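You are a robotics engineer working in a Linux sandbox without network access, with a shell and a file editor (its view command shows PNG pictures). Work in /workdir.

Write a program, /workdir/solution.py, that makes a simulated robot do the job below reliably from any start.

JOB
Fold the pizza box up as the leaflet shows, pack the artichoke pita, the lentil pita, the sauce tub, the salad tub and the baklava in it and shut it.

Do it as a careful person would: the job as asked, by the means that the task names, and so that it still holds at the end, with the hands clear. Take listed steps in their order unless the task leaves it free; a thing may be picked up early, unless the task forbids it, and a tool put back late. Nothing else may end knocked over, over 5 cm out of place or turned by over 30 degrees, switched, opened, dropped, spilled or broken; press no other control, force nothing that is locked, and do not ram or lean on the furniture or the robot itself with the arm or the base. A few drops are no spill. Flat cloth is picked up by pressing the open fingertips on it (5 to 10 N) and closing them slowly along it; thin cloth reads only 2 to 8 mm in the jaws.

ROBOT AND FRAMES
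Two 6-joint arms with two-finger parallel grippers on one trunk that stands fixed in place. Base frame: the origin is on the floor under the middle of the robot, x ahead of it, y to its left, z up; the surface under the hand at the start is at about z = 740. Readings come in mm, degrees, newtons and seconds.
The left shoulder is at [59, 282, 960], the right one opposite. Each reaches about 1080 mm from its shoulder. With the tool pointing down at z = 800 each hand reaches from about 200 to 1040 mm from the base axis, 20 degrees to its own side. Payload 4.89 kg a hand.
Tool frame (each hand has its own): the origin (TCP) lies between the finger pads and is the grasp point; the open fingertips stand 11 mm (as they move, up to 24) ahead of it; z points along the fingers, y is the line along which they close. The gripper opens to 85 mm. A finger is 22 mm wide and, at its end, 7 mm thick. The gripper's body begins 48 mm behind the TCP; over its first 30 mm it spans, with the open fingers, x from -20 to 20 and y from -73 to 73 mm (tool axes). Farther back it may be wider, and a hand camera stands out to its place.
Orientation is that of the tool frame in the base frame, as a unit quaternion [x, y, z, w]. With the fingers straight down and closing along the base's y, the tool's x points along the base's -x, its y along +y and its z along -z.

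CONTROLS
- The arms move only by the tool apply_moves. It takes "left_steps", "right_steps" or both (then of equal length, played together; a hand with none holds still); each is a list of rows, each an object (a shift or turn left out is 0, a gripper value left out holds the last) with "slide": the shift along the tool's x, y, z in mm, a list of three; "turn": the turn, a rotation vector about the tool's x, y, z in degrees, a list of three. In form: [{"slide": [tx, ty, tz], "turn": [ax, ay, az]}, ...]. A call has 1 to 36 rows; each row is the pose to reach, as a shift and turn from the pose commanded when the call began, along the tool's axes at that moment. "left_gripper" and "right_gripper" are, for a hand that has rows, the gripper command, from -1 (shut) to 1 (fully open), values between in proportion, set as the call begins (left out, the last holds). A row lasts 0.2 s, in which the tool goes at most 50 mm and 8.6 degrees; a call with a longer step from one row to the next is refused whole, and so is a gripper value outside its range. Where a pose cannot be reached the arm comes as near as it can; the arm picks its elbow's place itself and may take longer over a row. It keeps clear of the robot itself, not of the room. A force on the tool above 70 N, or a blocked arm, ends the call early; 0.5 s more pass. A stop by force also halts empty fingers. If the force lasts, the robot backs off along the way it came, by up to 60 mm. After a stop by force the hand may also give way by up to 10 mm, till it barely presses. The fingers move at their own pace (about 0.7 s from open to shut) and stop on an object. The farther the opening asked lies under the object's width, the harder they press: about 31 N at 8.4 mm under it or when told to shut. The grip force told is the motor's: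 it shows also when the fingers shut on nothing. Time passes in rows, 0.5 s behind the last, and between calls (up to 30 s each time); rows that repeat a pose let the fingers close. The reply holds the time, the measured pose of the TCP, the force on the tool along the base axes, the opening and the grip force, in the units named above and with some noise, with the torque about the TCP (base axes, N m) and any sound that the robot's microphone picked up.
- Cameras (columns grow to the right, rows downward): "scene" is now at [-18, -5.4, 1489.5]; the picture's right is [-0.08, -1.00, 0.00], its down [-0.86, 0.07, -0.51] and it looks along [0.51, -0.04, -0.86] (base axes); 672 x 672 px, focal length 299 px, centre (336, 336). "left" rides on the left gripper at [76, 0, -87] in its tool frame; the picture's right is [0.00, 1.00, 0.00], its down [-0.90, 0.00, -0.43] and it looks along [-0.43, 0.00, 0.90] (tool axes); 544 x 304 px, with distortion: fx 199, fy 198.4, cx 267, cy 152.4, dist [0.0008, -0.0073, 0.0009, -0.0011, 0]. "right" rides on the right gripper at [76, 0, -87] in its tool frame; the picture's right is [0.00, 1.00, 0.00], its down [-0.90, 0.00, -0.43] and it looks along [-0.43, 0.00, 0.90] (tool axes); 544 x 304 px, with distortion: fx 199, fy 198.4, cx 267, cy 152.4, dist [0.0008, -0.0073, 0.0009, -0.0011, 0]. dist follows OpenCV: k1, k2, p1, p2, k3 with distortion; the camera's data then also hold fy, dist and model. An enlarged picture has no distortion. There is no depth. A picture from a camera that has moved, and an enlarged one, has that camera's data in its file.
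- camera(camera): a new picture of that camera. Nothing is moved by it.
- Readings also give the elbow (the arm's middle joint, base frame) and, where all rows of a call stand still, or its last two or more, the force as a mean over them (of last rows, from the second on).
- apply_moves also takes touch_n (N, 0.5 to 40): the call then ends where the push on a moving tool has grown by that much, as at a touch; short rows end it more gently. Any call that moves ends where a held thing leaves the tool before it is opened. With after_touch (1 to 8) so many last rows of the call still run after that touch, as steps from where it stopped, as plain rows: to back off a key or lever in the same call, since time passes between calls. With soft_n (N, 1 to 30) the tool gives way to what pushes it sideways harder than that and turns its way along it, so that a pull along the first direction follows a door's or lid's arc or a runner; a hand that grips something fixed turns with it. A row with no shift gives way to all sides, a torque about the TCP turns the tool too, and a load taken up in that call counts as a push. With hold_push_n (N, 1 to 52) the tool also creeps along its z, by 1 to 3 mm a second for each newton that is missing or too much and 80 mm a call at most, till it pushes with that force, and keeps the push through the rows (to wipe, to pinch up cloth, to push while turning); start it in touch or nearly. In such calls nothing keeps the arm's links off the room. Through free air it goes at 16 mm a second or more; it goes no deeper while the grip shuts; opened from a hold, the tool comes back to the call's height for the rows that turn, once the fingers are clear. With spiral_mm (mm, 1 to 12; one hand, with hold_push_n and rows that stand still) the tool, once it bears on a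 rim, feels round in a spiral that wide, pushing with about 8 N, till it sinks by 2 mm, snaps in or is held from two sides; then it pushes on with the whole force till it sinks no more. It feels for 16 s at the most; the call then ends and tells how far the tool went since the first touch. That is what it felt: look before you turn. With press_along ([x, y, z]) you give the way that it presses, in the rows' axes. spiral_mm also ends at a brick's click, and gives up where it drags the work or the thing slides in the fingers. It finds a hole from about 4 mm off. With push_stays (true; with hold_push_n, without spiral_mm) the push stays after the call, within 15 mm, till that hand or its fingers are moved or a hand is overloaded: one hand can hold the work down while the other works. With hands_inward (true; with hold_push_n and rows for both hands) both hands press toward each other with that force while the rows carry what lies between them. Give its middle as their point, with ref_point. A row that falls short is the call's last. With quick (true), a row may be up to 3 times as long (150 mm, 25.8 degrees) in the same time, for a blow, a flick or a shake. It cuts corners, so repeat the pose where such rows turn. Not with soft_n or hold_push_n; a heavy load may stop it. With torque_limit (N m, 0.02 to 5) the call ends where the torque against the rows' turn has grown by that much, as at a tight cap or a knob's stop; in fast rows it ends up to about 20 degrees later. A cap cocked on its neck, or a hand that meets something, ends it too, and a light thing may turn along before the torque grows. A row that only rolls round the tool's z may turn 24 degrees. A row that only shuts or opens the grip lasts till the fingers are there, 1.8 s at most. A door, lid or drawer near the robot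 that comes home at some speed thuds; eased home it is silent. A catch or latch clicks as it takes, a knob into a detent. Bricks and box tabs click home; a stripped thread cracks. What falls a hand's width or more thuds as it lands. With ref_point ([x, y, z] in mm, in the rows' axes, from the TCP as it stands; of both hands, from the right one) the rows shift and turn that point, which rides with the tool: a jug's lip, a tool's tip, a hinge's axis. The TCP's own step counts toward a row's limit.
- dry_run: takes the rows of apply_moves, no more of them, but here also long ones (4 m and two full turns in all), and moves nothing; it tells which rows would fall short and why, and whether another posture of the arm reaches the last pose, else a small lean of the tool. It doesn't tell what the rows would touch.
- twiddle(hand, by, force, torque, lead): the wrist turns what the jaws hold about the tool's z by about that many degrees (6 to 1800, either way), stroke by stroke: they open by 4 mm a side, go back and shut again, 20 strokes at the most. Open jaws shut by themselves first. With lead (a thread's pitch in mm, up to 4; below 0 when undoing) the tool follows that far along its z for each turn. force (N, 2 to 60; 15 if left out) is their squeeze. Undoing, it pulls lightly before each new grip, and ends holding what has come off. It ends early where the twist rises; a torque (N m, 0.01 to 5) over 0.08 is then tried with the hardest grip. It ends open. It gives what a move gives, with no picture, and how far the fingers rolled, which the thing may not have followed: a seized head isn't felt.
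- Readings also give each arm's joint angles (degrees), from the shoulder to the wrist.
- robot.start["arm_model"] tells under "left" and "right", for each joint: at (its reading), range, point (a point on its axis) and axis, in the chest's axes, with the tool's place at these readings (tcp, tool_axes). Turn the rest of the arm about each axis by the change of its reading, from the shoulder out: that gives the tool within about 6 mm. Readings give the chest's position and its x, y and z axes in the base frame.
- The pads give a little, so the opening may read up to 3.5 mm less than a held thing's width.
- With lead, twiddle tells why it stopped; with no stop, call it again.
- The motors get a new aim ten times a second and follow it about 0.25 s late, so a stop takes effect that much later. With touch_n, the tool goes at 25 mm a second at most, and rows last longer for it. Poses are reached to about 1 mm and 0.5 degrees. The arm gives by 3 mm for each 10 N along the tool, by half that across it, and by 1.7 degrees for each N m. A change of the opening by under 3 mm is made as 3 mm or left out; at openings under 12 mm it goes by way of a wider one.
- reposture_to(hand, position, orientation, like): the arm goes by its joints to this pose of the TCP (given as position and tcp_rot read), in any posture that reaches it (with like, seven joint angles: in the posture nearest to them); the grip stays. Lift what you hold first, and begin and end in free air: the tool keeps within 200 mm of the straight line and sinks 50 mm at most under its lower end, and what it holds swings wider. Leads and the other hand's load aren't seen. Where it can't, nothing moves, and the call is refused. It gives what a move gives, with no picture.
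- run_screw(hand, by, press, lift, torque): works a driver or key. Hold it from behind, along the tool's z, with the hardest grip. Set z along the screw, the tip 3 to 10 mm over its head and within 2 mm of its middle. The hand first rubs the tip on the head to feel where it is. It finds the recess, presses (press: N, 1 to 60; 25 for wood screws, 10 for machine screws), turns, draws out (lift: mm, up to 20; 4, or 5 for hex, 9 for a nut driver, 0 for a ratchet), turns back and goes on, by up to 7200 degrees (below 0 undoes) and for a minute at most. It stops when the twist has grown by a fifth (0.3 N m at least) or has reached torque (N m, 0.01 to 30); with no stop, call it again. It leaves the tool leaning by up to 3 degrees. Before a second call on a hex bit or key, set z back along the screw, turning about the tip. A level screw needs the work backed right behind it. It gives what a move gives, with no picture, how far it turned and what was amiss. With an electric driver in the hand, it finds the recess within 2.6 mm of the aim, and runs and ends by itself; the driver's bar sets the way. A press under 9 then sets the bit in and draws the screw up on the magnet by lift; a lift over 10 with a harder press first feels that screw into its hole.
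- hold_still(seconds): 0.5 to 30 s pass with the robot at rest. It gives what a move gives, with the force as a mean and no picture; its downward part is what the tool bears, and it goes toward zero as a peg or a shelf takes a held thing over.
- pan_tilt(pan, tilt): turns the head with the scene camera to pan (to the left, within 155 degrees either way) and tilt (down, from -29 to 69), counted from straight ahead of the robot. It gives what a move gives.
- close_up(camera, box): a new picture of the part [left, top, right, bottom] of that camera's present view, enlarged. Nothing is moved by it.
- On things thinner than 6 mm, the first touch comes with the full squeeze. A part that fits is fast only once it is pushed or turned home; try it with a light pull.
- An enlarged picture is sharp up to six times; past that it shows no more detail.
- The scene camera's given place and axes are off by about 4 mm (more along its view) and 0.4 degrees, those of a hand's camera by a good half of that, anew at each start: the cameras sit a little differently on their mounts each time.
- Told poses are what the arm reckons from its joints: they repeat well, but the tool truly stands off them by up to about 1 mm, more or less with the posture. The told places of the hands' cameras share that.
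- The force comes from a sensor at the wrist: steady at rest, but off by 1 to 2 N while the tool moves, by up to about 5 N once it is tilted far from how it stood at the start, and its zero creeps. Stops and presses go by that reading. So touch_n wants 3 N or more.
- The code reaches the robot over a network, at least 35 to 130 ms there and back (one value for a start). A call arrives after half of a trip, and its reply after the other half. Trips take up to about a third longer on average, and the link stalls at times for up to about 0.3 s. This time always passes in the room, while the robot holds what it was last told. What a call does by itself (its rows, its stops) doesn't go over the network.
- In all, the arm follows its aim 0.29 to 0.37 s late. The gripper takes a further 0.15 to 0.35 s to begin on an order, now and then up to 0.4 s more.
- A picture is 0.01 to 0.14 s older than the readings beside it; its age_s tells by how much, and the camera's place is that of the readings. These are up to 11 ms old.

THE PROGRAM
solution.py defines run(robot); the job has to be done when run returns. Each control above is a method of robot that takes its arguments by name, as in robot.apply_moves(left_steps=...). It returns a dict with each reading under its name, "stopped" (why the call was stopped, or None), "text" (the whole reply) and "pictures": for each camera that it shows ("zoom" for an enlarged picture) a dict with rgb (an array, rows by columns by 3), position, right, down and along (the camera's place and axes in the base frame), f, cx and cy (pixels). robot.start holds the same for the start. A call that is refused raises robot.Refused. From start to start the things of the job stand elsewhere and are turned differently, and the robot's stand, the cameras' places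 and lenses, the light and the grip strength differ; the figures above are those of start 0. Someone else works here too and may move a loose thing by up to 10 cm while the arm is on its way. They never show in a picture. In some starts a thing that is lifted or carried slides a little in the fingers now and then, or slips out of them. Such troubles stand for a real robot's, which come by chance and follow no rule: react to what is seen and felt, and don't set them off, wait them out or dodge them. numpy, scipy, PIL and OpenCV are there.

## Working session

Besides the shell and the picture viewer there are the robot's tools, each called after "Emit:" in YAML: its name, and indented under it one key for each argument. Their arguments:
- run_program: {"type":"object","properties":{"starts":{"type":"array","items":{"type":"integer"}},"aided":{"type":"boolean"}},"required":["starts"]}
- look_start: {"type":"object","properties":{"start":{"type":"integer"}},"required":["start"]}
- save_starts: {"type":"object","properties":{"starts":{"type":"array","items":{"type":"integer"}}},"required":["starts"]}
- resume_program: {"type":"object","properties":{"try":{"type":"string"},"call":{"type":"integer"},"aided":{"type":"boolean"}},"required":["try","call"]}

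Start 0 reads:
time_s: 0.0
left_position: [672.6, 282.9, 983.2]
left_tcp_rot: [0.0, 1.0, 0.0, 0.0]
left_ft_force: [0.0, 0.0, 0.0]
left_wrist_torque: [0.0, 0.0, 0.0]
left_grip_width: 85.2
left_gripper_force: 0.0
left_joint angles: [0.3, 20.0, 0.0, 90.1, 110.1, 90.0, 0.3]
left_elbow: [205.0, 411.8, 1358.9]
right_position: [600.9, -360.3, 1029.7]
right_tcp_rot: [-0.001, 1.0, -0.002, 0.002]
right_ft_force: [0.0, 0.0, 0.0]
right_wrist_torque: [0.0, 0.0, 0.0]
right_grip_width: 85.2
right_gripper_force: 0.1
right_joint angles: [-7.9, 6.8, 0.0, 99.5, 106.6, 90.2, -8.0]
right_elbow: [111.1, -420.0, 1382.0]
chest position: [-0.0, -0.1, 959.9]
chest axes: [[1.0, 0.0004, 0.0], [-0.0004, 1.0, 0.0], [0.0, 0.0, 1.0]]
head pan, tilt: [-4.6, 59.1]
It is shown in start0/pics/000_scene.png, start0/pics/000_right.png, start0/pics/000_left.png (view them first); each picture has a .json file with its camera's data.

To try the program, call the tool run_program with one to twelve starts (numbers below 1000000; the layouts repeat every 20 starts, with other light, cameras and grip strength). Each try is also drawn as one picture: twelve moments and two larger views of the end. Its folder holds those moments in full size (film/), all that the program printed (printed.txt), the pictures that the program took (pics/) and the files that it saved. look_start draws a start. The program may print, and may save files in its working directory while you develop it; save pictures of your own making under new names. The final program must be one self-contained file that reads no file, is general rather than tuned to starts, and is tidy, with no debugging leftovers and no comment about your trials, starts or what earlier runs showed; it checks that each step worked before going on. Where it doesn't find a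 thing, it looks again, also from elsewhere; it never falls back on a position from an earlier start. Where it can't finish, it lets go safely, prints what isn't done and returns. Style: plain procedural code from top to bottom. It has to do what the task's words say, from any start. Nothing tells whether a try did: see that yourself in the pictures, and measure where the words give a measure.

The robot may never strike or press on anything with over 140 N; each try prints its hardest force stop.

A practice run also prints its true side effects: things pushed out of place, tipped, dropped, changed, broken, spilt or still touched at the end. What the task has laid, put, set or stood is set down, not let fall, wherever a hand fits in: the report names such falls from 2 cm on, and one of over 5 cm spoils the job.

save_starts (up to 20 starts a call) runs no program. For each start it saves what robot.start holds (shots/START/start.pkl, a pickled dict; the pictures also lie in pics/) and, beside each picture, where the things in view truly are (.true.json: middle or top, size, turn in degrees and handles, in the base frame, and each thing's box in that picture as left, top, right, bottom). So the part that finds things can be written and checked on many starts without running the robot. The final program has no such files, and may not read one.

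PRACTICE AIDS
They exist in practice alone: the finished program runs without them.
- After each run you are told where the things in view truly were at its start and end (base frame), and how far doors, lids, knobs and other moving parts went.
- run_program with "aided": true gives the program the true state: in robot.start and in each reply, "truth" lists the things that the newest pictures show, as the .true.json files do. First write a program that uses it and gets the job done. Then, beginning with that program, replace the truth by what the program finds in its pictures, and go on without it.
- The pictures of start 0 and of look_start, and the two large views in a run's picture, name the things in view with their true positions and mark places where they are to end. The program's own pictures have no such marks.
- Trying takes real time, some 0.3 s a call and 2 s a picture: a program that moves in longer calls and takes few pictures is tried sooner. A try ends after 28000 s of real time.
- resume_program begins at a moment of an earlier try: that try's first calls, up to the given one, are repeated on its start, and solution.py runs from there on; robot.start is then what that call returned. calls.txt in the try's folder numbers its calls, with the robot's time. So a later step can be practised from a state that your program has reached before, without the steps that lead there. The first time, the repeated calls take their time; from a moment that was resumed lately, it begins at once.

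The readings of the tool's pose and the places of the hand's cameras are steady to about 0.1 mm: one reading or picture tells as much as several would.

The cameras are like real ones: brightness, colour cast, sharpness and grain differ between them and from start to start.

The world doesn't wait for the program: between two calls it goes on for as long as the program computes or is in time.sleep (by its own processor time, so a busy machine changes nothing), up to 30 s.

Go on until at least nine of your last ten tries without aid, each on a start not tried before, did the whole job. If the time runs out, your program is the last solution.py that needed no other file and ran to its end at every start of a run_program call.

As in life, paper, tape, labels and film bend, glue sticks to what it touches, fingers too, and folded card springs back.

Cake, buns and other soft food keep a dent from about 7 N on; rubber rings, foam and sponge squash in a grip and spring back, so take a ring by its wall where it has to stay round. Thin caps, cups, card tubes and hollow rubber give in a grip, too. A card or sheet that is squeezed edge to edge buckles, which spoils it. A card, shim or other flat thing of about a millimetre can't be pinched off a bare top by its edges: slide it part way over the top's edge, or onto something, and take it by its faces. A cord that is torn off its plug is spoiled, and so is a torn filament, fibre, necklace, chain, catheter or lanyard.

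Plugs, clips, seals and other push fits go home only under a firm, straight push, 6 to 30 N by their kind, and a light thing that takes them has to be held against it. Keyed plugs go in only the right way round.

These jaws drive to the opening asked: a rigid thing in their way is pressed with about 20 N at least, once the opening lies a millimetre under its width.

```bash
cd /workdir; ls -laR . | head -50; cat start0/pics/*.json; nproc; free -g; python3 -V; pip list 2>/dev/null | head -50
```

```text
.:
total 16
drwxr-xr-x  4 agent agent 4096 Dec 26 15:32 .
drwxr-xr-x 22 root  root  4096 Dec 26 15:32 ..
drwxr-xr-x  2 agent agent 4096 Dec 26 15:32 pics
drwxr-xr-x  3 agent agent 4096 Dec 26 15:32 start0

./pics:
total 8
drwxr-xr-x 2 agent agent 4096 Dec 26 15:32 .
drwxr-xr-x 4 agent agent 4096 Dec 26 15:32 ..

./start0:
total 12
drwxr-xr-x 3 agent agent 4096 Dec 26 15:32 .
drwxr-xr-x 4 agent agent 4096 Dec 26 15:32 ..
drwxr-xr-x 2 agent agent 4096 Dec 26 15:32 pics

./start0/pics:
total 1076
drwxr-xr-x 2 agent agent   4096 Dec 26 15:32 .
drwxr-xr-x 3 agent agent   4096 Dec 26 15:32 ..
-rw-r--r-- 1 agent agent    273 Jan  1  1970 000_left.json
-rw-r--r-- 1 agent agent 251581 Jan  1  1970 000_left.png
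-rw-r--r-- 1 agent agent    275 Jan  1  1970 000_right.json
-rw-r--r-- 1 agent agent 227044 Jan  1  1970 000_right.png
-rw-r--r-- 1 agent agent    195 Jan  1  1970 000_scene.json
-rw-r--r-- 1 agent agent 594618 Jan  1  1970 000_scene.png
{"position": [596.2, 282.0, 1070.1], "right": [0.0002, 1.0, -0.0011], "down": [0.9029, 0.0002, 0.4297], "along": [0.4297, -0.0012, -0.9029], "f": 199.0, "cx": 267.0, "cy": 152.4, "fy": 198.4, "dist": [0.0008, -0.0073, 0.0009, -0.0011, 0], "model": "radial", "age_s": 0.038}{"position": [525.4, -360.2, 1116.9], "right": [-0.0008, 1.0, -0.0045], "down": [0.9018, 0.0026, 0.4321], "along": [0.4321, -0.0037, -0.9018], "f": 199.0, "cx": 267.0, "cy": 152.4, "fy": 198.4, "dist": [0.0008, -0.0073, 0.0009, -0.0011, 0], "model": "radial", "age_s": 0.047}{"position": [-18.0, -5.4, 1489.5], "right": [-0.0794, -0.9968, 0.0], "down": [-0.8557, 0.0682, -0.513], "along": [0.5114, -0.0407, -0.8584], "f": 299.4, "cx": 336.0, "cy": 336.0, "age_s": 0.025}2
               total        used        free      shared  buff/cache   available
Mem:               3           0           3           0           0           3
Swap:              0           0           0
Python 3.13.15
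```

View /workdir/start0/pics/000_scene.png

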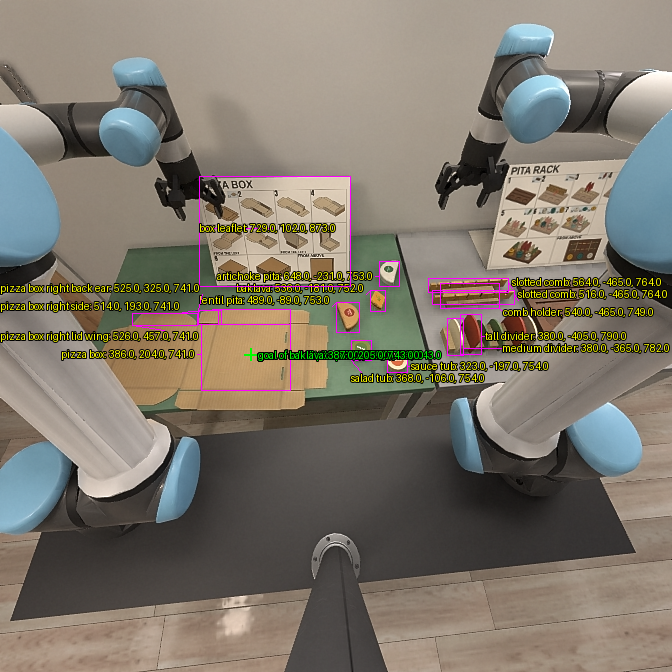

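View /workdir/start0/pics/000_left.png

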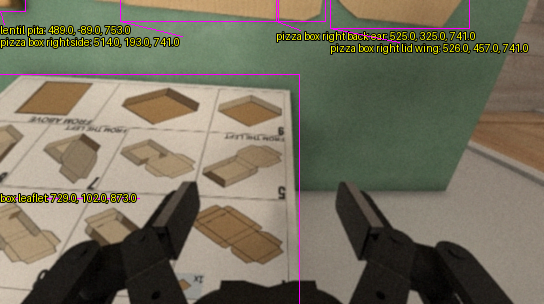

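View /workdir/start0/pics/000_right.png

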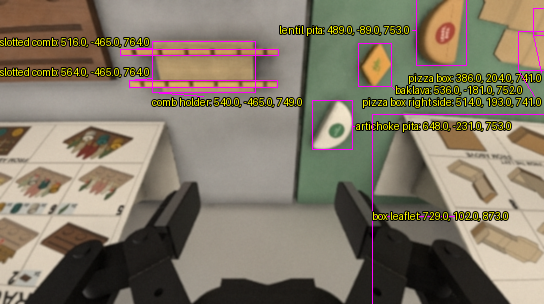

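Emit:
save_starts:
  starts: [0,1,2,3,4,5,6,7,8,9,10,11,12,13,14,15,16,17,18,19]

```text
shots/0: start.pkl, pics/000_scene.true.json, pics/000_right.true.json, pics/000_left.true.json
shots/1: start.pkl, pics/000_scene.true.json, pics/000_right.true.json, pics/000_left.true.json
shots/2: start.pkl, pics/000_scene.true.json, pics/000_right.true.json, pics/000_left.true.json
shots/3: start.pkl, pics/000_scene.true.json, pics/000_right.true.json, pics/000_left.true.json
shots/4: start.pkl, pics/000_scene.true.json, pics/000_right.true.json, pics/000_left.true.json
shots/5: start.pkl, pics/000_scene.true.json, pics/000_right.true.json, pics/000_left.true.json
shots/6: start.pkl, pics/000_scene.true.json, pics/000_right.true.json, pics/000_left.true.json
shots/7: start.pkl, pics/000_scene.true.json, pics/000_right.true.json, pics/000_left.true.json
shots/8: start.pkl, pics/000_scene.true.json, pics/000_right.true.json, pics/000_left.true.json
shots/9: start.pkl, pics/000_scene.true.json, pics/000_right.true.json, pics/000_left.true.json
shots/10: start.pkl, pics/000_scene.true.json, pics/000_right.true.json, pics/000_left.true.json
shots/11: start.pkl, pics/000_scene.true.json, pics/000_right.true.json, pics/000_left.true.json
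shots/12: start.pkl, pics/000_scene.true.json, pics/000_right.true.json, pics/000_left.true.json
shots/13: start.pkl, pics/000_scene.true.json, pics/000_right.true.json, pics/000_left.true.json
shots/14: start.pkl, pics/000_scene.true.json, pics/000_right.true.json, pics/000_left.true.json
shots/15: start.pkl, pics/000_scene.true.json, pics/000_right.true.json, pics/000_left.true.json
shots/16: start.pkl, pics/000_scene.true.json, pics/000_right.true.json, pics/000_left.true.json
shots/17: start.pkl, pics/000_scene.true.json, pics/000_right.true.json, pics/000_left.true.json
shots/18: start.pkl, pics/000_scene.true.json, pics/000_right.true.json, pics/000_left.true.json
shots/19: start.pkl, pics/000_scene.true.json, pics/000_right.true.json, pics/000_left.true.json
```

```bash
cd /workdir; python3 -c "
import numpy, scipy, cv2, PIL; print(numpy.__version__, scipy.__version__, cv2.__version__, PIL.__version__)
try:
  import matplotlib; print('mpl', matplotlib.__version__)
except Exception as e: print(e)
"; ls -R shots | head -40
```

```text
2.3.5 1.16.1 4.12.0 12.3.0
No module named 'matplotlib'
shots:
0
1
10
11
12
13
14
15
16
17
18
19
2
3
4
5
6
7
8
9

shots/0:
pics
start.pkl

shots/0/pics:
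000_left.json
000_left.png
000_left.true.json
000_right.json
000_right.png
000_right.true.json
000_scene.json
000_scene.png
000_scene.true.json

shots/1:
pics
start.pkl
```

```bash
cd /workdir; cat shots/0/pics/000_scene.true.json; echo; python3 -c "
import pickle
s=pickle.load(open('shots/0/start.pkl','rb'))
for k,v in s.items():
    if k=='pictures':
        for c,p in v.items(): print(c,{a:(b if a!='rgb' else b.shape) for a,b in p.items()})
    else: print(k,':',v)
"
```

```text
{"time_s": 0.0, "things": [{"name": "pizza box", "centre": [386.0, 204.0, 741.0], "size": [203.0, 213.0, 3.0], "yaw": -5.0, "tilt": 0, "foot_top_z": [740.0, 743.0], "box": [201, 324, 290, 390]}, {"name": "artichoke pita", "centre": [648.0, -231.0, 753.0], "size": [100.0, 54.0, 26.0], "yaw": -21.0, "tilt": 0, "foot_top_z": [740.0, 766.0], "box": [379, 261, 399, 286]}, {"name": "pizza box inside", "top": [387.0, 205.0, 743.0], "size": [176.0, 176.0], "yaw": -5.0}, {"name": "lentil pita", "centre": [489.0, -89.0, 753.0], "size": [100.0, 54.0, 26.0], "yaw": -167.0, "tilt": 0, "foot_top_z": [740.0, 766.0], "box": [336, 302, 359, 332]}, {"name": "sauce tub", "centre": [323.0, -197.0, 754.0], "size": [53.0, 53.0, 28.0], "yaw": -92.0, "tilt": 0, "foot_top_z": [740.0, 768.0], "box": [387, 352, 407, 372]}, {"name": "salad tub", "centre": [368.0, -106.0, 754.0], "size": [53.0, 53.0, 28.0], "yaw": -119.0, "tilt": 0, "foot_top_z": [740.0, 768.0], "box": [351, 340, 371, 360]}, {"name": "baklava", "centre": [536.0, -181.0, 752.0], "size": [68.0, 46.0, 24.0], "yaw": 7.0, "tilt": 0, "foot_top_z": [740.0, 764.0], "box": [370, 290, 385, 311]}, {"name": "box leaflet", "centre": [729.0, 102.0, 873.0], "size": [420.0, 193.0, 265.0], "yaw": -93.0, "tilt": 0, "foot_top_z": [740.0, 1005.0], "box": [199, 176, 350, 286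]}, {"name": "pizza box right back ear", "centre": [525.0, 325.0, 741.0], "handles": [[523.0, 348.0, 741.0]], "moves": "turns", "axis": [1.0, -0.08, 0.0], "pivot": [523.0, 295.0, 741.0], "now": 0.0, "shut_open": [90.0, 0.0], "box": [198, 310, 221, 324]}, {"name": "slotted comb", "centre": [564.0, -465.0, 764.0], "size": [240.0, 8.0, 32.0], "yaw": -90.0, "tilt": 0, "foot_top_z": [748.0, 780.0], "box": [428, 278, 508, 292]}, {"name": "slotted comb", "centre": [516.0, -465.0, 764.0], "size": [240.0, 8.0, 32.0], "yaw": -90.0, "tilt": 0, "foot_top_z": [748.0, 780.0], "box": [432, 290, 514, 304]}, {"name": "pizza box right side", "centre": [514.0, 193.0, 741.0], "moves": "turns", "axis": [-0.08, -1.0, 0.0], "pivot": [488.0, 195.0, 741.0], "now": 0.0, "shut_open": [90.0, 0.0], "box": [218, 309, 290, 324]}, {"name": "comb holder", "centre": [540.0, -465.0, 749.0], "size": [160.0, 80.0, 18.0], "yaw": -90.0, "tilt": 0, "foot_top_z": [740.0, 758.0], "box": [440, 283, 499, 308]}, {"name": "tall divider", "centre": [380.0, -405.0, 790.0], "size": [88.0, 5.0, 84.0], "yaw": 0.0, "tilt": 0, "foot_top_z": [748.0, 832.0], "box": [460, 314, 481, 354]}, {"name": "pizza box right lid wing", "centre": [526.0, 457.0, 741.0], "handles": [[543.0, 468.0, 741.0]], "moves": "turns", "axis": [-0.08, -1.0, 0.0], "pivot": [505.0, 456.0, 741.0], "now": 0.0, "shut_open": [90.0, 0.0], "box": [132, 313, 197, 325]}, {"name": "medium divider", "centre": [380.0, -365.0, 782.0], "size": [88.0, 5.0, 68.0], "yaw": 0.0, "tilt": 0, "foot_top_z": [748.0, 816.0], "box": [447, 318, 463, 355]}]}
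stopped : None
text : time_s: 0.0
left_position: [672.6, 282.9, 983.2]
left_tcp_rot: [0.0, 1.0, 0.0, 0.0]
left_ft_force: [0.0, 0.0, 0.0]
left_wrist_torque: [0.0, 0.0, 0.0]
left_grip_width: 85.2
left_gripper_force: 0.0
left_joint angles: [0.3, 20.0, 0.0, 90.1, 110.1, 90.0, 0.3]
left_elbow: [205.0, 411.8, 1358.9]
right_position: [600.9, -360.3, 1029.7]
right_tcp_rot: [-0.001, 1.0, -0.002, 0.002]
right_ft_force: [0.0, 0.0, 0.0]
right_wrist_torque: [0.0, 0.0, 0.0]
right_grip_width: 85.2
right_gripper_force: 0.1
right_joint angles: [-7.9, 6.8, 0.0, 99.5, 106.6, 90.2, -8.0]
right_elbow: [111.1, -420.0, 1382.0]
chest position: [-0.0, -0.1, 959.9]
chest axes: [[1.0, 0.0004, 0.0], [-0.0004, 1.0, 0.0], [0.0, 0.0, 1.0]]
head pan, tilt: [-4.6, 59.1]
time_s : 0.0
left_position : [672.6, 282.9, 983.2]
left_tcp_rot : [0.0, 1.0, 0.0, 0.0]
left_ft_force : [0.0, 0.0, 0.0]
left_wrist_torque : [0.0, 0.0, 0.0]
left_grip_width : 85.2
left_gripper_force : 0.0
left_joint angles : [0.3, 20.0, 0.0, 90.1, 110.1, 90.0, 0.3]
left_elbow : [205.0, 411.8, 1358.9]
right_position : [600.9, -360.3, 1029.7]
right_tcp_rot : [-0.001, 1.0, -0.002, 0.002]
right_ft_force : [0.0, 0.0, 0.0]
right_wrist_torque : [0.0, 0.0, 0.0]
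right_grip_width : 85.2
right_gripper_force : 0.1
right_joint angles : [-7.9, 6.8, 0.0, 99.5, 106.6, 90.2, -8.0]
right_elbow : [111.1, -420.0, 1382.0]
chest position : [-0.0, -0.1, 959.9]
chest axes : [[1.0, 0.0004, 0.0], [-0.0004, 1.0, 0.0], [0.0, 0.0, 1.0]]
head pan, tilt : [-4.6, 59.1]
scene {'position': array([ -18. ,   -5.4, 1489.5]), 'right': array([-0.0794, -0.9968,  0.    ]), 'down': array([-0.8557,  0.0682, -0.513 ]), 'along': array([ 0.5114, -0.0407, -0.8584]), 'f': 299.4, 'cx': 336.0, 'cy': 336.0, 'age_s': 0.025, 'rgb': (672, 672, 3)}
right {'position': array([ 525.4, -360.2, 1116.9]), 'right': array([-8.0e-04,  1.0e+00, -4.5e-03]), 'down': array([0.9018, 0.0026, 0.4321]), 'along': array([ 0.4321, -0.0037, -0.9018]), 'f': 199.0, 'cx': 267.0, 'cy': 152.4, 'fy': 198.4, 'dist': array([ 0.0008, -0.0073,  0.0009, -0.0011,  0.    ]), 'model': 'radial', 'age_s': 0.047, 'rgb': (304, 544, 3)}
left {'position': array([ 596.2,  282. , 1070.1]), 'right': array([ 2.0e-04,  1.0e+00, -1.1e-03]), 'down': array([9.029e-01, 2.000e-04, 4.297e-01]), 'along': array([ 0.4297, -0.0012, -0.9029]), 'f': 199.0, 'cx': 267.0, 'cy': 152.4, 'fy': 198.4, 'dist': array([ 0.0008, -0.0073,  0.0009, -0.0011,  0.    ]), 'model': 'radial', 'age_s': 0.038, 'rgb': (304, 544, 3)}
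arm_model : {'left': {'at': [0.32, 19.98, 0.0, 90.07, 110.06, 89.98, 0.32], 'range': [[-170.0, 170.0], [-95.0, 112.0], [0.0, 0.0], [2.0, 164.0], [-66.0, 273.0], [-170.0, 170.0], [-175.0, 175.0]], 'point': [[60.0, 420.0, 0.0], [59.2, 282.0, 0.0], [59.2, 282.0, 0.0], [205.2, 412.2, 399.4], [573.4, 410.1, 265.1], [572.7, 283.1, 265.1], [672.7, 282.6, 165.1]], 'axis': [[0.0, 0.0, -1.0], [0.0056, 1.0, 0.0], [0.0, 0.0, 0.0], [0.0056, 1.0, 0.0], [-0.0056, -1.0, 0.0], [1.0, -0.0056, 0.0003], [-0.0003, 0.0003, 1.0]], 'slides': [False, False, False, False, False, False, False], 'tcp': [672.8, 282.5, 23.1], 'tool_axes': [[-1.0, -0.0001, -0.0003], [-0.0001, 1.0, -0.0003], [0.0003, -0.0003, -1.0]]}, 'right': {'at': [-7.91, 6.83, 0.0, 99.55, 106.58, 90.18, -7.99], 'range': [[-170.0, 170.0], [-95.0, 112.0], [0.0, 0.0], [2.0, 164.0], [-66.0, 273.0], [-170.0, 170.0], [-175.0, 175.0]], 'point': [[60.0, -420.0, 0.0], [79.0, -283.3, 0.0], [79.0, -283.3, 0.0], [111.0, -420.0, 422.0], [483.5, -471.8, 311.5], [501.0, -346.0, 311.5], [600.4, -360.1, 211.8]], 'axis': [[0.0, 0.0, 1.0], [0.1376, 0.9905, 0.0], [0.0, 0.0, 0.0], [0.1376, 0.9905, 0.0], [-0.1376, -0.9905, 0.0], [-0.9905, 0.1376, -0.0035], [0.003, -0.0037, -1.0]], 'slides': [False, False, False, False, False, False, False], 'tcp': [600.8, -360.6, 69.8], 'tool_axes': [[-1.0, -0.0013, -0.003], [-0.0013, 1.0, -0.0037], [0.003, -0.0037, -1.0]]}}
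```

```bash
cd /workdir; python3 -c "
from PIL import Image
W=Image.new('RGB',(672*3,400*4))
for i in range(12):
    im=Image.open(f'shots/{i}/pics/000_scene.png').crop((0,100,672,500))
    W.paste(im,((i%3)*672,(i//3)*400))
W.save('pics/m0.png')
W=Image.new('RGB',(672*3,400*3))
for i in range(8):
    im=Image.open(f'shots/{i+12}/pics/000_scene.png').crop((0,100,672,500))
    W.paste(im,((i%3)*672,(i//3)*400))
W.save('pics/m1.png')
"
```

```text
(no output)
```

View /workdir/pics/m0.png

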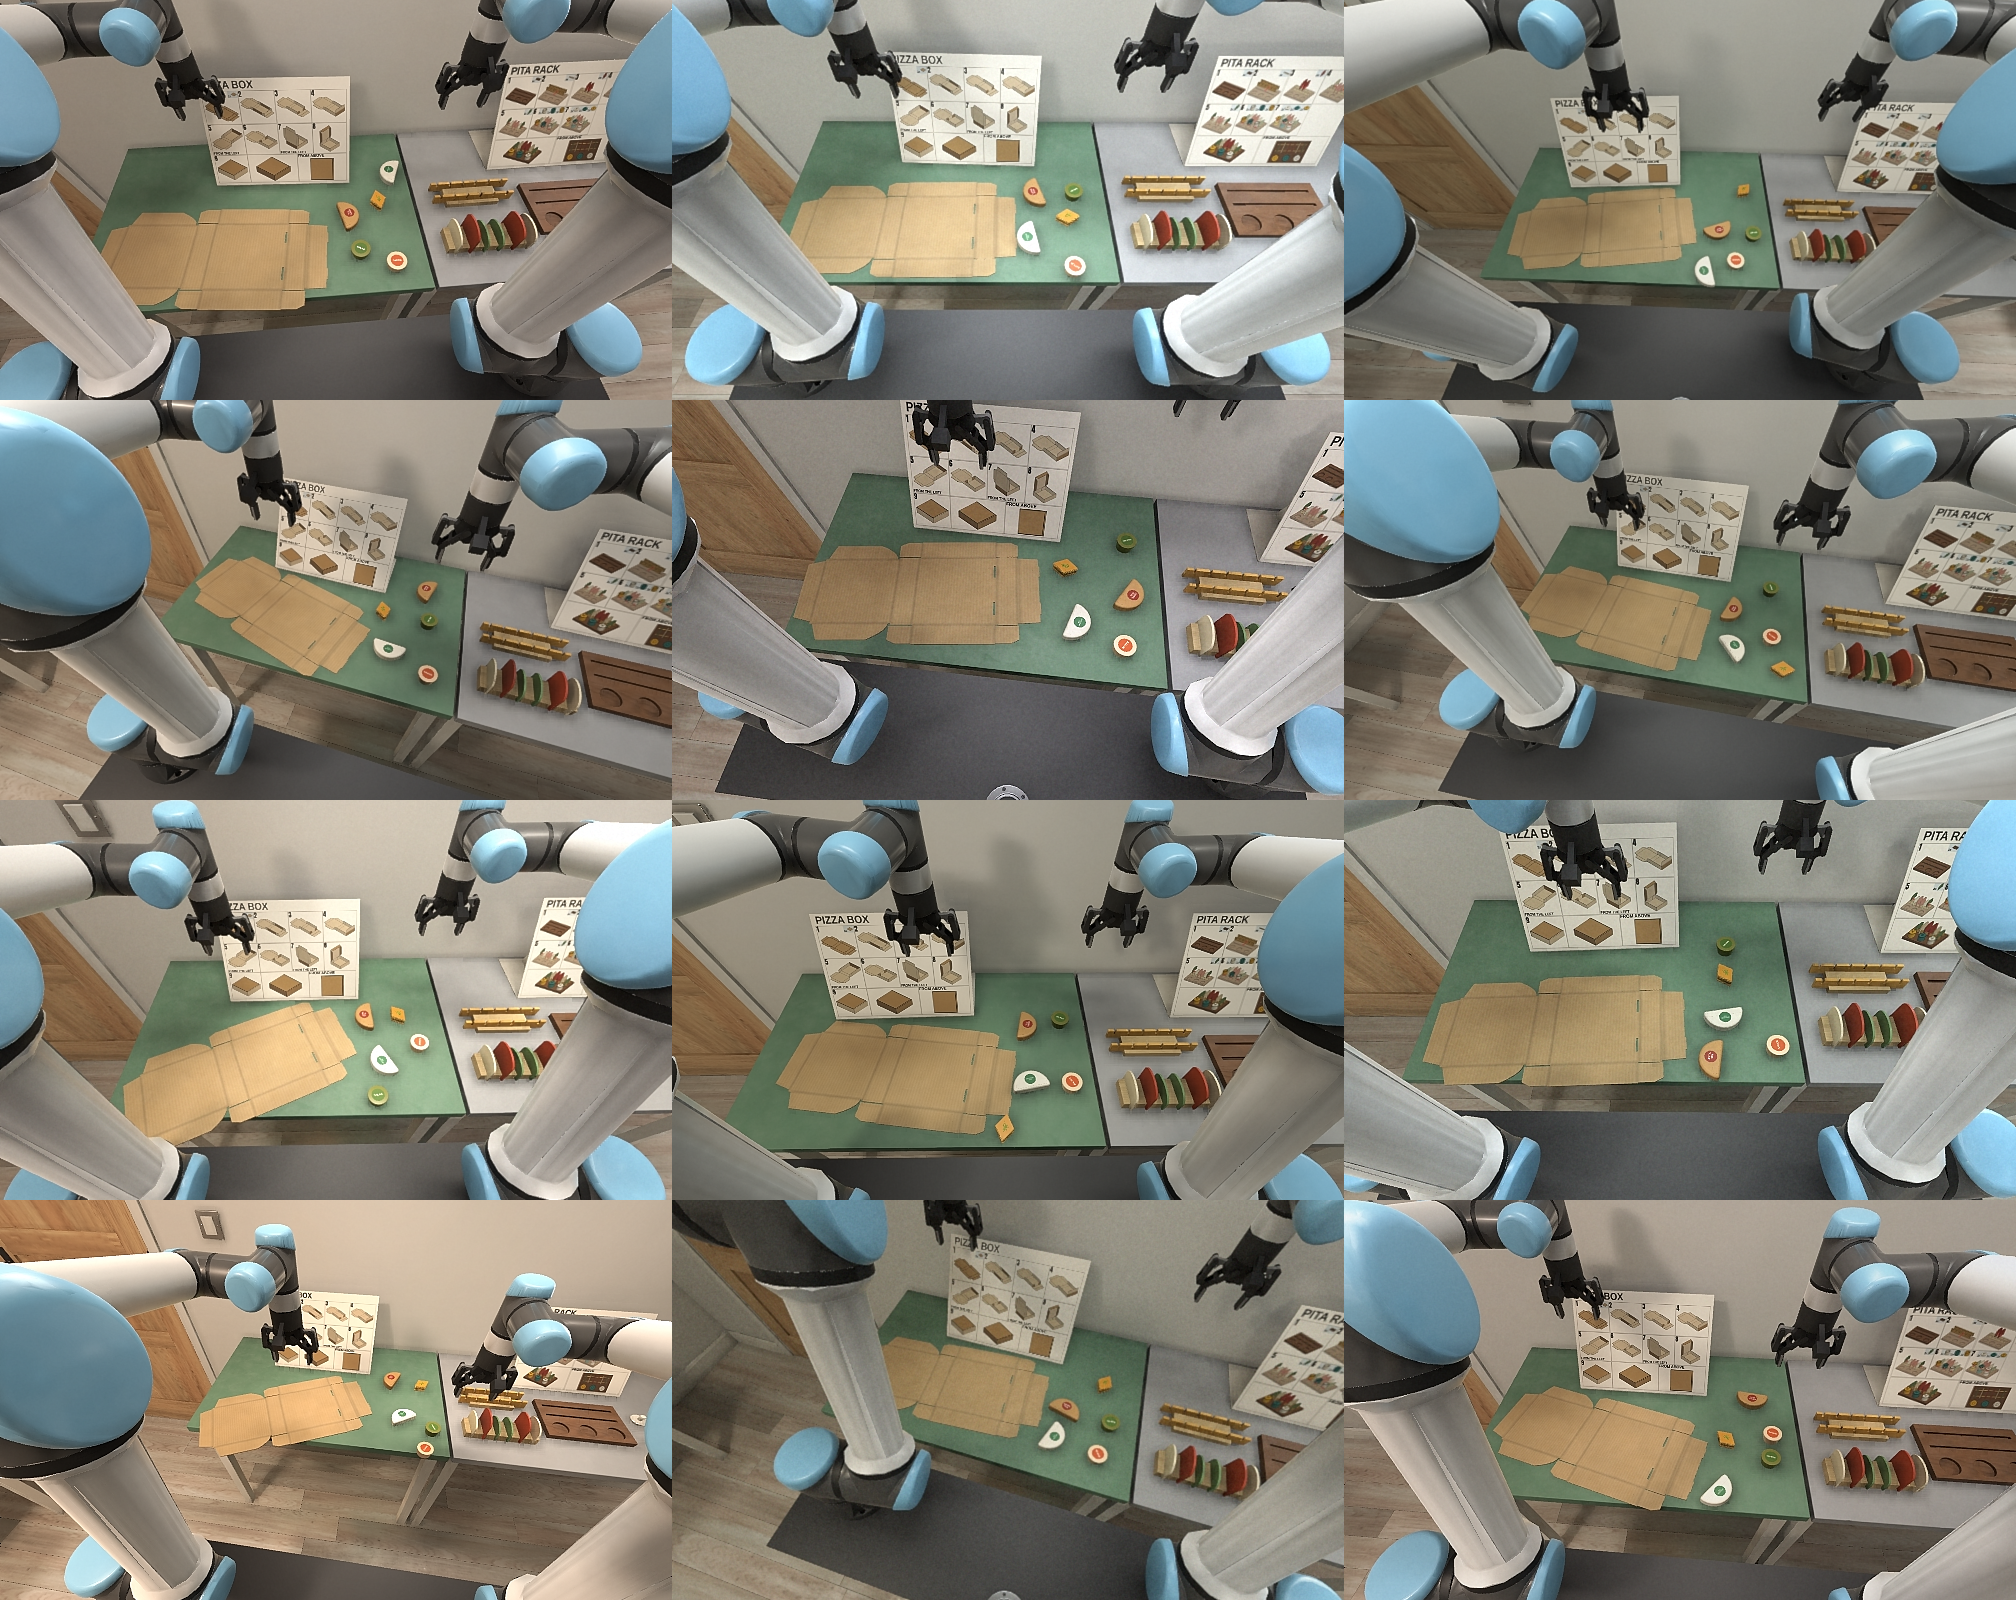

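View /workdir/pics/m1.png

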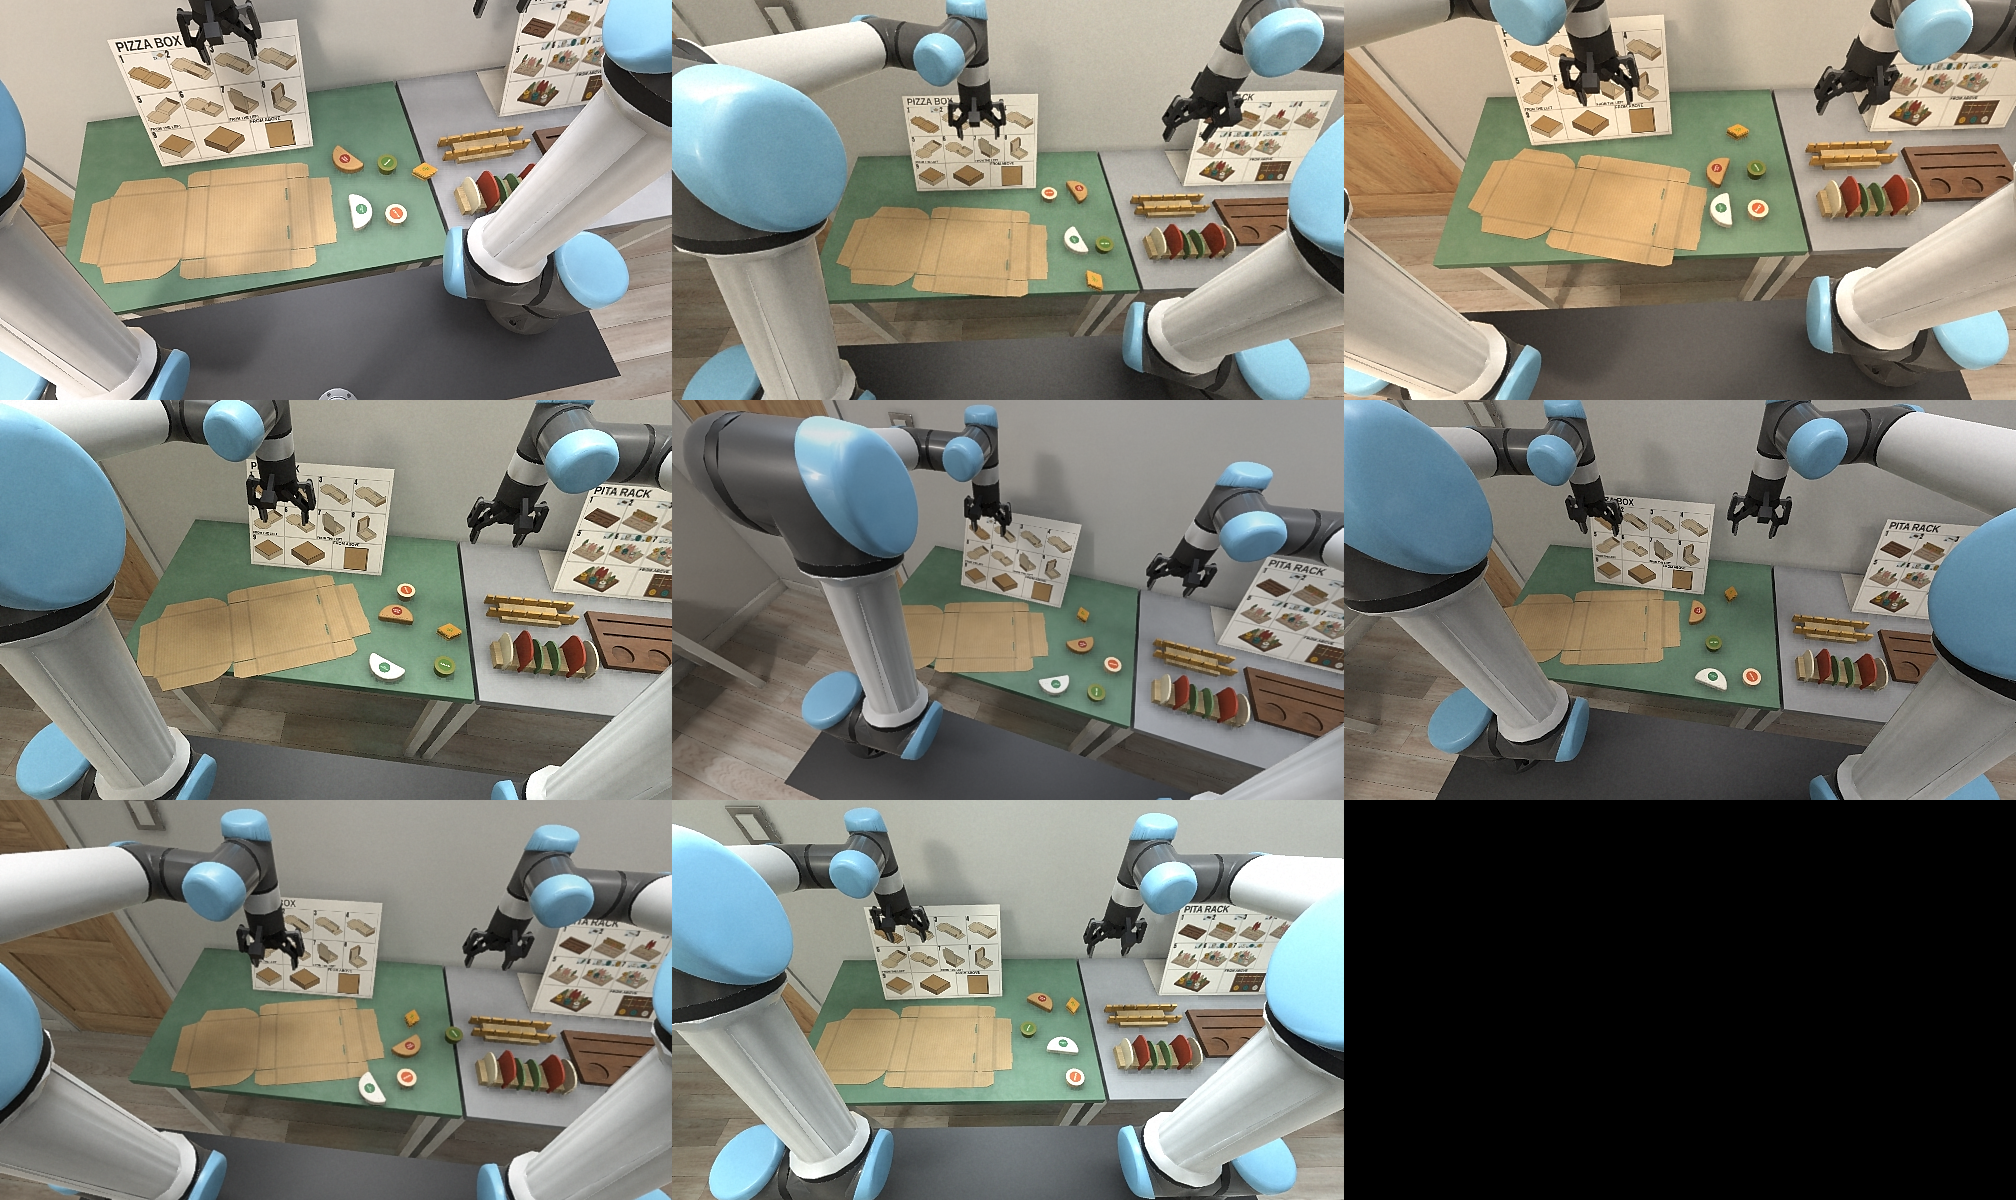

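```bash
cd /workdir; python3 - <<'E'
import json,pickle
import numpy as np
for i in range(20):
    s=pickle.load(open(f'shots/{i}/start.pkl','rb'))
    th={}
    for c in ['scene','left','right']:
        for t in json.load(open(f'shots/{i}/pics/000_{c}.true.json'))['things']: th[t['name']]=t
    b=th['pizza box']
    def f(n):
        t=th.get(n)
        return '-' if t is None else f"{t['centre'][0]:.0f},{t['centre'][1]:.0f},{t['yaw']:.0f}"
    print(i,b['centre'],b['size'],b['yaw'],'|',' | '.join(f(n) for n in ['artichoke pita','lentil pita','sauce tub','salad tub','baklava','box leaflet']), s['head pan, tilt'], np.round(s['scene']['position'] if 'scene' in s else s['pictures']['scene']['position']), s['chest position'])
    if i==0: print(s.keys())
names=set()
for i in range(20):
    for c in ['scene','left','right']:
        for t in json.load(open(f'shots/{i}/pics/000_{c}.true.json'))['things']: names.add((t['name'],str(t.get('size'))))
for n in sorted(names): print(n)
E
cat > solution.py <<'E'
import numpy as np
def run(robot):
    print(robot.start['truth'])
    r=robot.apply_moves(left_steps=[{"slide":[0,40*i,-15*i]} for i in range(1,8)])
    print(r['text']); print(r.keys())
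    r=robot.camera(camera='scene')
    print(r['text'])
    r=robot.close_up(camera='scene',box=[140,10,330,200]) 
    for box in ([110,110,220,220],[200,110,310,220],[130,170,240,280],[220,160,330,270],[60,200,350,490],[230,250,350,370],[120,260,240,380]):
        r=robot.close_up(camera='scene',box=box)
    print(r['text'])
    print({k:v for k,v in r['pictures']['zoom'].items() if k!='rgb'}, r['pictures']['zoom']['rgb'].shape)
    for t in r['truth']['things'] if isinstance(r['truth'],dict) else r['truth']: print(t)
E
```

```text
0 [386.0, 204.0, 741.0] [203.0, 213.0, 3.0] -5.0 | 648,-231,-21 | 489,-89,-167 | 323,-197,-92 | 368,-106,-119 | 536,-181,7 | 729,102,-93 [-4.6, 59.1] [ -18.   -5. 1490.] [-0.0, -0.1, 959.9]
dict_keys(['stopped', 'text', 'time_s', 'left_position', 'left_tcp_rot', 'left_ft_force', 'left_wrist_torque', 'left_grip_width', 'left_gripper_force', 'left_joint angles', 'left_elbow', 'right_position', 'right_tcp_rot', 'right_ft_force', 'right_wrist_torque', 'right_grip_width', 'right_gripper_force', 'right_joint angles', 'right_elbow', 'chest position', 'chest axes', 'head pan, tilt', 'pictures', 'arm_model'])
1 [417.0, 197.0, 741.0] [203.0, 213.0, 3.0] 0.0 | 369,-51,12 | 520,-71,17 | 285,-171,54 | 524,-193,119 | 439,-168,91 | 739,124,-92 [0.3, 61.7] [ -21.    0. 1486.] [0.3, 0.0, 960.0]
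2 [464.0, 195.0, 741.0] [203.0, 213.0, 3.0] 8.0 | 287,-55,11 | 436,-108,111 | 326,-156,93 | 429,-221,103 | 621,-207,139 | 732,247,-86 [2.1, 59.4] [ -18.    2. 1489.] [-0.1, -0.1, 959.9]
3 [535.0, 320.0, 741.0] [203.0, 213.0, 3.0] -17.0 | 490,16,85 | 774,-58,-15 | 441,-106,-103 | 637,-86,162 | 641,61,-157 | 832,280,-91 [17.1, 54.3] [ -16.   22. 1496.] [0.0, 0.1, 959.9]
4 [404.0, 194.0, 741.0] [203.0, 213.0, 3.0] 7.0 | 335,-127,162 | 426,-259,148 | 287,-234,143 | 598,-247,112 | 499,-85,-97 | 689,141,-91 [6.7, 66.7] [ -27.    7. 1481.] [-0.1, 0.1, 960.0]
5 [441.0, 239.0, 741.0] [203.0, 213.0, 3.0] -7.0 | 382,-73,-141 | 514,-59,159 | 430,-182,-127 | 624,-176,18 | 331,-216,-88 | 746,169,-91 [10.0, 60.5] [ -20.   12. 1488.] [0.0, 0.0, 960.0]
6 [433.0, 172.0, 741.0] [203.0, 213.0, 3.0] 24.0 | 396,-131,29 | 560,-93,3 | 455,-248,166 | 294,-111,-82 | 566,-201,34 | 737,129,-89 [-0.9, 55.5] [-1.400e+01 -1.000e+00  1.494e+03] [-0.0, 0.1, 960.1]
7 [400.0, 198.0, 741.0] [203.0, 213.0, 3.0] -7.0 | 368,-64,-79 | 548,-67,171 | 358,-174,29 | 571,-164,65 | 241,3,-9 | 690,309,-88 [-0.7, 54.5] [-1.300e+01 -1.000e+00  1.495e+03] [0.1, -0.1, 960.0]
8 [394.0, 210.0, 741.0] [203.0, 213.0, 3.0] 3.0 | 409,-108,100 | 303,-68,-8 | 334,-228,8 | 646,-123,141 | 550,-116,29 | 739,222,-87 [0.6, 62.5] [-2.200e+01  1.000e+00  1.486e+03] [-0.1, 0.1, 960.1]
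9 [708.0, 218.0, 741.0] [203.0, 213.0, 3.0] 24.0 | 701,-125,-57 | 902,-81,-22 | 555,-202,-31 | 651,-234,-158 | 884,-206,-54 | - [7.9, 51.4] [ -10.   10. 1499.] [-0.2, 0.0, 959.9]
10 [477.0, 271.0, 741.0] [203.0, 213.0, 3.0] 4.0 | 366,-8,161 | 478,-19,-105 | 349,-133,-149 | 462,-153,95 | 603,-117,162 | 749,239,-90 [17.1, 63.0] [ -25.   19. 1485.] [0.2, 0.2, 960.0]
11 [471.0, 209.0, 741.0] [203.0, 213.0, 3.0] -15.0 | 342,-61,140 | 669,-159,82 | 537,-211,-108 | 455,-199,79 | 514,-77,48 | 787,193,-90 [5.1, 54.9] [ -13.    6. 1495.] [0.2, 0.1, 960.0]
12 [391.0, 146.0, 741.0] [203.0, 213.0, 3.0] -4.0 | 347,-140,177 | 505,-127,37 | 319,-222,22 | 473,-237,-52 | 436,-334,81 | 680,158,-91 [-10.1, 66.4] [ -28.  -10. 1481.] [0.1, 0.0, 960.0]
13 [457.0, 77.0, 741.0] [203.0, 213.0, 3.0] -6.0 | 458,-223,18 | 670,-278,-161 | 651,-170,-88 | 440,-313,88 | 326,-261,-149 | 794,80,-90 [-2.2, 55.7] [ -14.   -3. 1494.] [0.0, -0.0, 960.1]
14 [453.0, 136.0, 741.0] [203.0, 213.0, 3.0] -13.0 | 420,-125,0 | 550,-126,-23 | 414,-222,-40 | 546,-238,18 | 695,-205,-95 | - [-2.2, 63.3] [ -23.   -2. 1485.] [0.1, -0.0, 960.0]
15 [529.0, 215.0, 741.0] [203.0, 213.0, 3.0] 21.0 | 397,-61,64 | 585,-89,-94 | 666,-114,-159 | 423,-213,-106 | 540,-235,-91 | 835,171,-90 [7.2, 55.7] [ -14.    9. 1494.] [0.0, 0.0, 959.9]
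16 [476.0, 277.0, 741.0] [203.0, 213.0, 3.0] 19.0 | 350,-7,119 | 522,-61,121 | 476,-166,91 | 364,-128,4 | 665,-43,-152 | 777,255,-90 [18.5, 54.5] [ -16.   23. 1495.] [0.0, -0.1, 960.1]
17 [473.0, 303.0, 741.0] [203.0, 213.0, 3.0] 9.0 | 312,-40,-105 | 549,27,178 | 326,-154,28 | 429,-34,99 | 652,-83,173 | 745,224,-91 [7.6, 57.6] [ -17.    9. 1491.] [0.1, 0.1, 959.9]
18 [503.0, 153.0, 741.0] [203.0, 213.0, 3.0] 12.0 | 338,-38,31 | 489,-151,129 | 383,-139,123 | 550,-287,28 | 606,-163,168 | - [6.7, 54.6] [ -13.    9. 1495.] [0.1, -0.1, 959.8]
19 [446.0, 197.0, 741.0] [203.0, 213.0, 3.0] 0.0 | 426,-183,-98 | 610,-133,-125 | 310,-203,160 | 484,-77,154 | 586,-239,-179 | 731,221,-89 [-0.7, 57.4] [-1.600e+01 -1.000e+00  1.492e+03] [-0.0, -0.2, 960.1]
('artichoke pita', '[100.0, 54.0, 26.0]')
('baklava', '[68.0, 46.0, 24.0]')
('box leaflet', '[420.0, 193.0, 265.0]')
('comb holder', '[160.0, 80.0, 18.0]')
('divider holder', '[240.0, 70.0, 26.0]')
('lentil pita', '[100.0, 54.0, 26.0]')
('medium divider', '[88.0, 5.0, 68.0]')
('pizza box', '[203.0, 213.0, 3.0]')
('pizza box back wall', 'None')
('pizza box front wall', 'None')
('pizza box inner wall', 'None')
('pizza box inside', '[176.0, 176.0]')
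('pizza box left back ear', 'None')
('pizza box left side', 'None')
('pizza box lid', 'None')
('pizza box right back ear', 'None')
('pizza box right front ear', 'None')
('pizza box right lid wing', 'None')
('pizza box right side', 'None')
('pizza box wall top', 'None')
('salad tub', '[53.0, 53.0, 28.0]')
('sauce tub', '[53.0, 53.0, 28.0]')
('short divider', '[88.0, 5.0, 52.0]')
('slotted comb', '[240.0, 8.0, 32.0]')
('tall divider', '[88.0, 5.0, 84.0]')
```

Emit:
run_program:
  starts: [12]
  aided: true

```text
start 12: the program ran to its end; ended at 3 s after 10 calls; force stops 0; side effects: none; picture: runs/002_start12/film.png
truly, at the start (base frame, mm): pizza box middle [391.0, 146.0, 741.0], turned -4.0 degrees; artichoke pita middle [347.0, -140.0, 753.0], turned 177.0 degrees; pizza box inside top [391.0, 148.0, 743.0], turned -4.0 degrees; lentil pita middle [505.0, -127.0, 753.0], turned 37.0 degrees; sauce tub middle [319.0, -222.0, 754.0], turned 22.0 degrees; salad tub middle [473.0, -237.0, 754.0], turned -52.0 degrees; baklava middle [436.0, -334.0, 752.0], turned 81.0 degrees; box leaflet middle [680.0, 158.0, 873.0], turned -91.0 degrees; pizza box right side middle [518.0, 137.0, 741.0], turned to 0.0 degrees (shut 90.0, open 0.0); pizza box right front ear middle [509.0, 5.0, 741.0], turned to -0.0 degrees (shut 90.0, open 0.0); slotted comb middle [514.0, -515.0, 764.0], turned -90.0 degrees; slotted comb middle [466.0, -515.0, 764.0], turned -90.0 degrees; pizza box right back ear middle [528.0, 269.0, 741.0], turned to 0.0 degrees (shut 90.0, open 0.0); comb holder middle [490.0, -515.0, 749.0], turned -90.0 degrees; pizza box front wall middle [381.0, 13.0, 741.0], turned to -0.0 degrees (shut 90.0, open 0.0); tall divider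 middle [330.0, -455.0, 790.0], turned 0.0 degrees
truly, at the end (base frame, mm): pizza box middle [391.0, 146.0, 741.0], turned -4.0 degrees; artichoke pita middle [347.0, -140.0, 753.0], turned 177.0 degrees; pizza box inside top [391.0, 148.0, 743.0], turned -4.0 degrees; lentil pita middle [505.0, -127.0, 753.0], turned 37.0 degrees; sauce tub middle [319.0, -222.0, 754.0], turned 22.0 degrees; salad tub middle [473.0, -237.0, 754.0], turned -52.0 degrees; baklava middle [436.0, -334.0, 752.0], turned 81.0 degrees; slotted comb middle [514.0, -515.0, 764.0], turned -90.0 degrees; slotted comb middle [466.0, -515.0, 764.0], turned -90.0 degrees; comb holder middle [490.0, -515.0, 749.0], turned -90.0 degrees; box leaflet middle [680.0, 158.0, 873.0], turned -91.0 degrees; tall divider middle [330.0, -455.0, 790.0], turned 0.0 degrees; medium divider middle [330.0, -415.0, 782.0], turned 0.0 degrees; pizza box right lid wing middle [527.0, 402.0, 741.0], turned to 0.0 degrees (shut 90.0, open 0.0); short divider middle [330.0, -495.0, 774.0], turned 0.0 degrees; tall divider middle [330.0, -575.0, 790.0], turned 0.0 degrees
truly, parts that move: pizza box right side turns from 90 (shut) to 0 (open) degrees: 0 at the start, 0 to 0 on the way, 0 at the end; pizza box right front ear turns from 90 (shut) to 0 (open) degrees: -0 at the start, -0 to -0 on the way, -0 at the end; pizza box right back ear turns from 90 (shut) to 0 (open) degrees: 0 at the start, 0 to 0 on the way, 0 at the end; pizza box front wall turns from 90 (shut) to 0 (open) degrees: -0 at the start, -0 to -0 on the way, -0 at the end; pizza box right lid wing turns from 90 (shut) to 0 (open) degrees: 0 at the start, 0 to 0 on the way, 0 at the end
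4, 1481.4]), 'right': array([-0.1752, -0.9845,  0.    ]), 'down': array([-0.9023,  0.1606, -0.4001]), 'along': array([ 0.3939, -0.0701, -0.9165]), 'f': 1802.8, 'cx': 1209.6, 'cy': 425.6, 'age_s': 0.03} (672, 672, 3)
{'name': 'pizza box', 'centre': [391.0, 146.0, 741.0], 'size': [203.0, 213.0, 3.0], 'yaw': -4.0, 'tilt': 0, 'foot_top_z': [740.0, 743.0]}
{'name': 'artichoke pita', 'centre': [347.0, -140.0, 753.0], 'size': [100.0, 54.0, 26.0], 'yaw': 177.0, 'tilt': 0, 'foot_top_z': [740.0, 766.0]}
{'name': 'pizza box inside', 'top': [391.0, 148.0, 743.0], 'size': [176.0, 176.0], 'yaw': -4.0}
{'name': 'lentil pita', 'centre': [505.0, -127.0, 753.0], 'size': [100.0, 54.0, 26.0], 'yaw': 37.0, 'tilt': 0, 'foot_top_z': [740.0, 766.0]}
{'name': 'sauce tub', 'centre': [319.0, -222.0, 754.0], 'size': [53.0, 53.0, 28.0], 'yaw': 22.0, 'tilt': 0, 'foot_top_z': [740.0, 768.0]}
{'name': 'salad tub', 'centre': [473.0, -237.0, 754.0], 'size': [53.0, 53.0, 28.0], 'yaw': -52.0, 'tilt': 0, 'foot_top_z': [740.0, 768.0]}
{'name': 'baklava', 'centre': [436.0, -334.0, 752.0], 'size': [68.0, 46.0, 24.0], 'yaw': 81.0, 'tilt': 0, 'foot_top_z': [740.0, 764.0]}
{'name': 'slotted comb', 'centre': [514.0, -515.0, 764.0], 'size': [240.0, 8.0, 32.0], 'yaw': -90.0, 'tilt': 0, 'foot_top_z': [748.0, 780.0]}
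{'name': 'slotted comb', 'centre': [466.0, -515.0, 764.0], 'size': [240.0, 8.0, 32.0], 'yaw': -90.0, 'tilt': 0, 'foot_top_z': [748.0, 780.0]}
{'name': 'comb holder', 'centre': [490.0, -515.0, 749.0], 'size': [160.0, 80.0, 18.0], 'yaw': -90.0, 'tilt': 0, 'foot_top_z': [740.0, 758.0]}
{'name': 'box leaflet', 'centre': [680.0, 158.0, 873.0], 'size': [420.0, 193.0, 265.0], 'yaw': -91.0, 'tilt': 0, 'foot_top_z': [740.0, 1005.0]}
{'name': 'tall divider', 'centre': [330.0, -455.0, 790.0], 'size': [88.0, 5.0, 84.0], 'yaw': 0.0, 'tilt': 0, 'foot_top_z': [748.0, 832.0]}
{'name': 'medium divider', 'centre': [330.0, -415.0, 782.0], 'size': [88.0, 5.0, 68.0], 'yaw': 0.0, 'tilt': 0, 'foot_top_z': [748.0, 816.0]}
{'name': 'pizza box right lid wing', 'centre': [527.0, 402.0, 741.0], 'handles': [[544.0, 413.0, 741.0]], 'moves': 'turns', 'axis': [-0.07, -1.0, 0.0], 'pivot': [506.0, 400.0, 741.0], 'now': 0.0, 'shut_open': [90.0, 0.0]}
{'name': 'short divider', 'centre': [330.0, -495.0, 774.0], 'size': [88.0, 5.0, 52.0], 'yaw': 0.0, 'tilt': 0, 'foot_top_z': [748.0, 800.0]}
{'name': 'tall divider', 'centre': [330.0, -575.0, 790.0], 'size': [88.0, 5.0, 84.0], 'yaw': 0.0, 'tilt': 0, 'foot_top_z': [748.0, 832.0]}
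```

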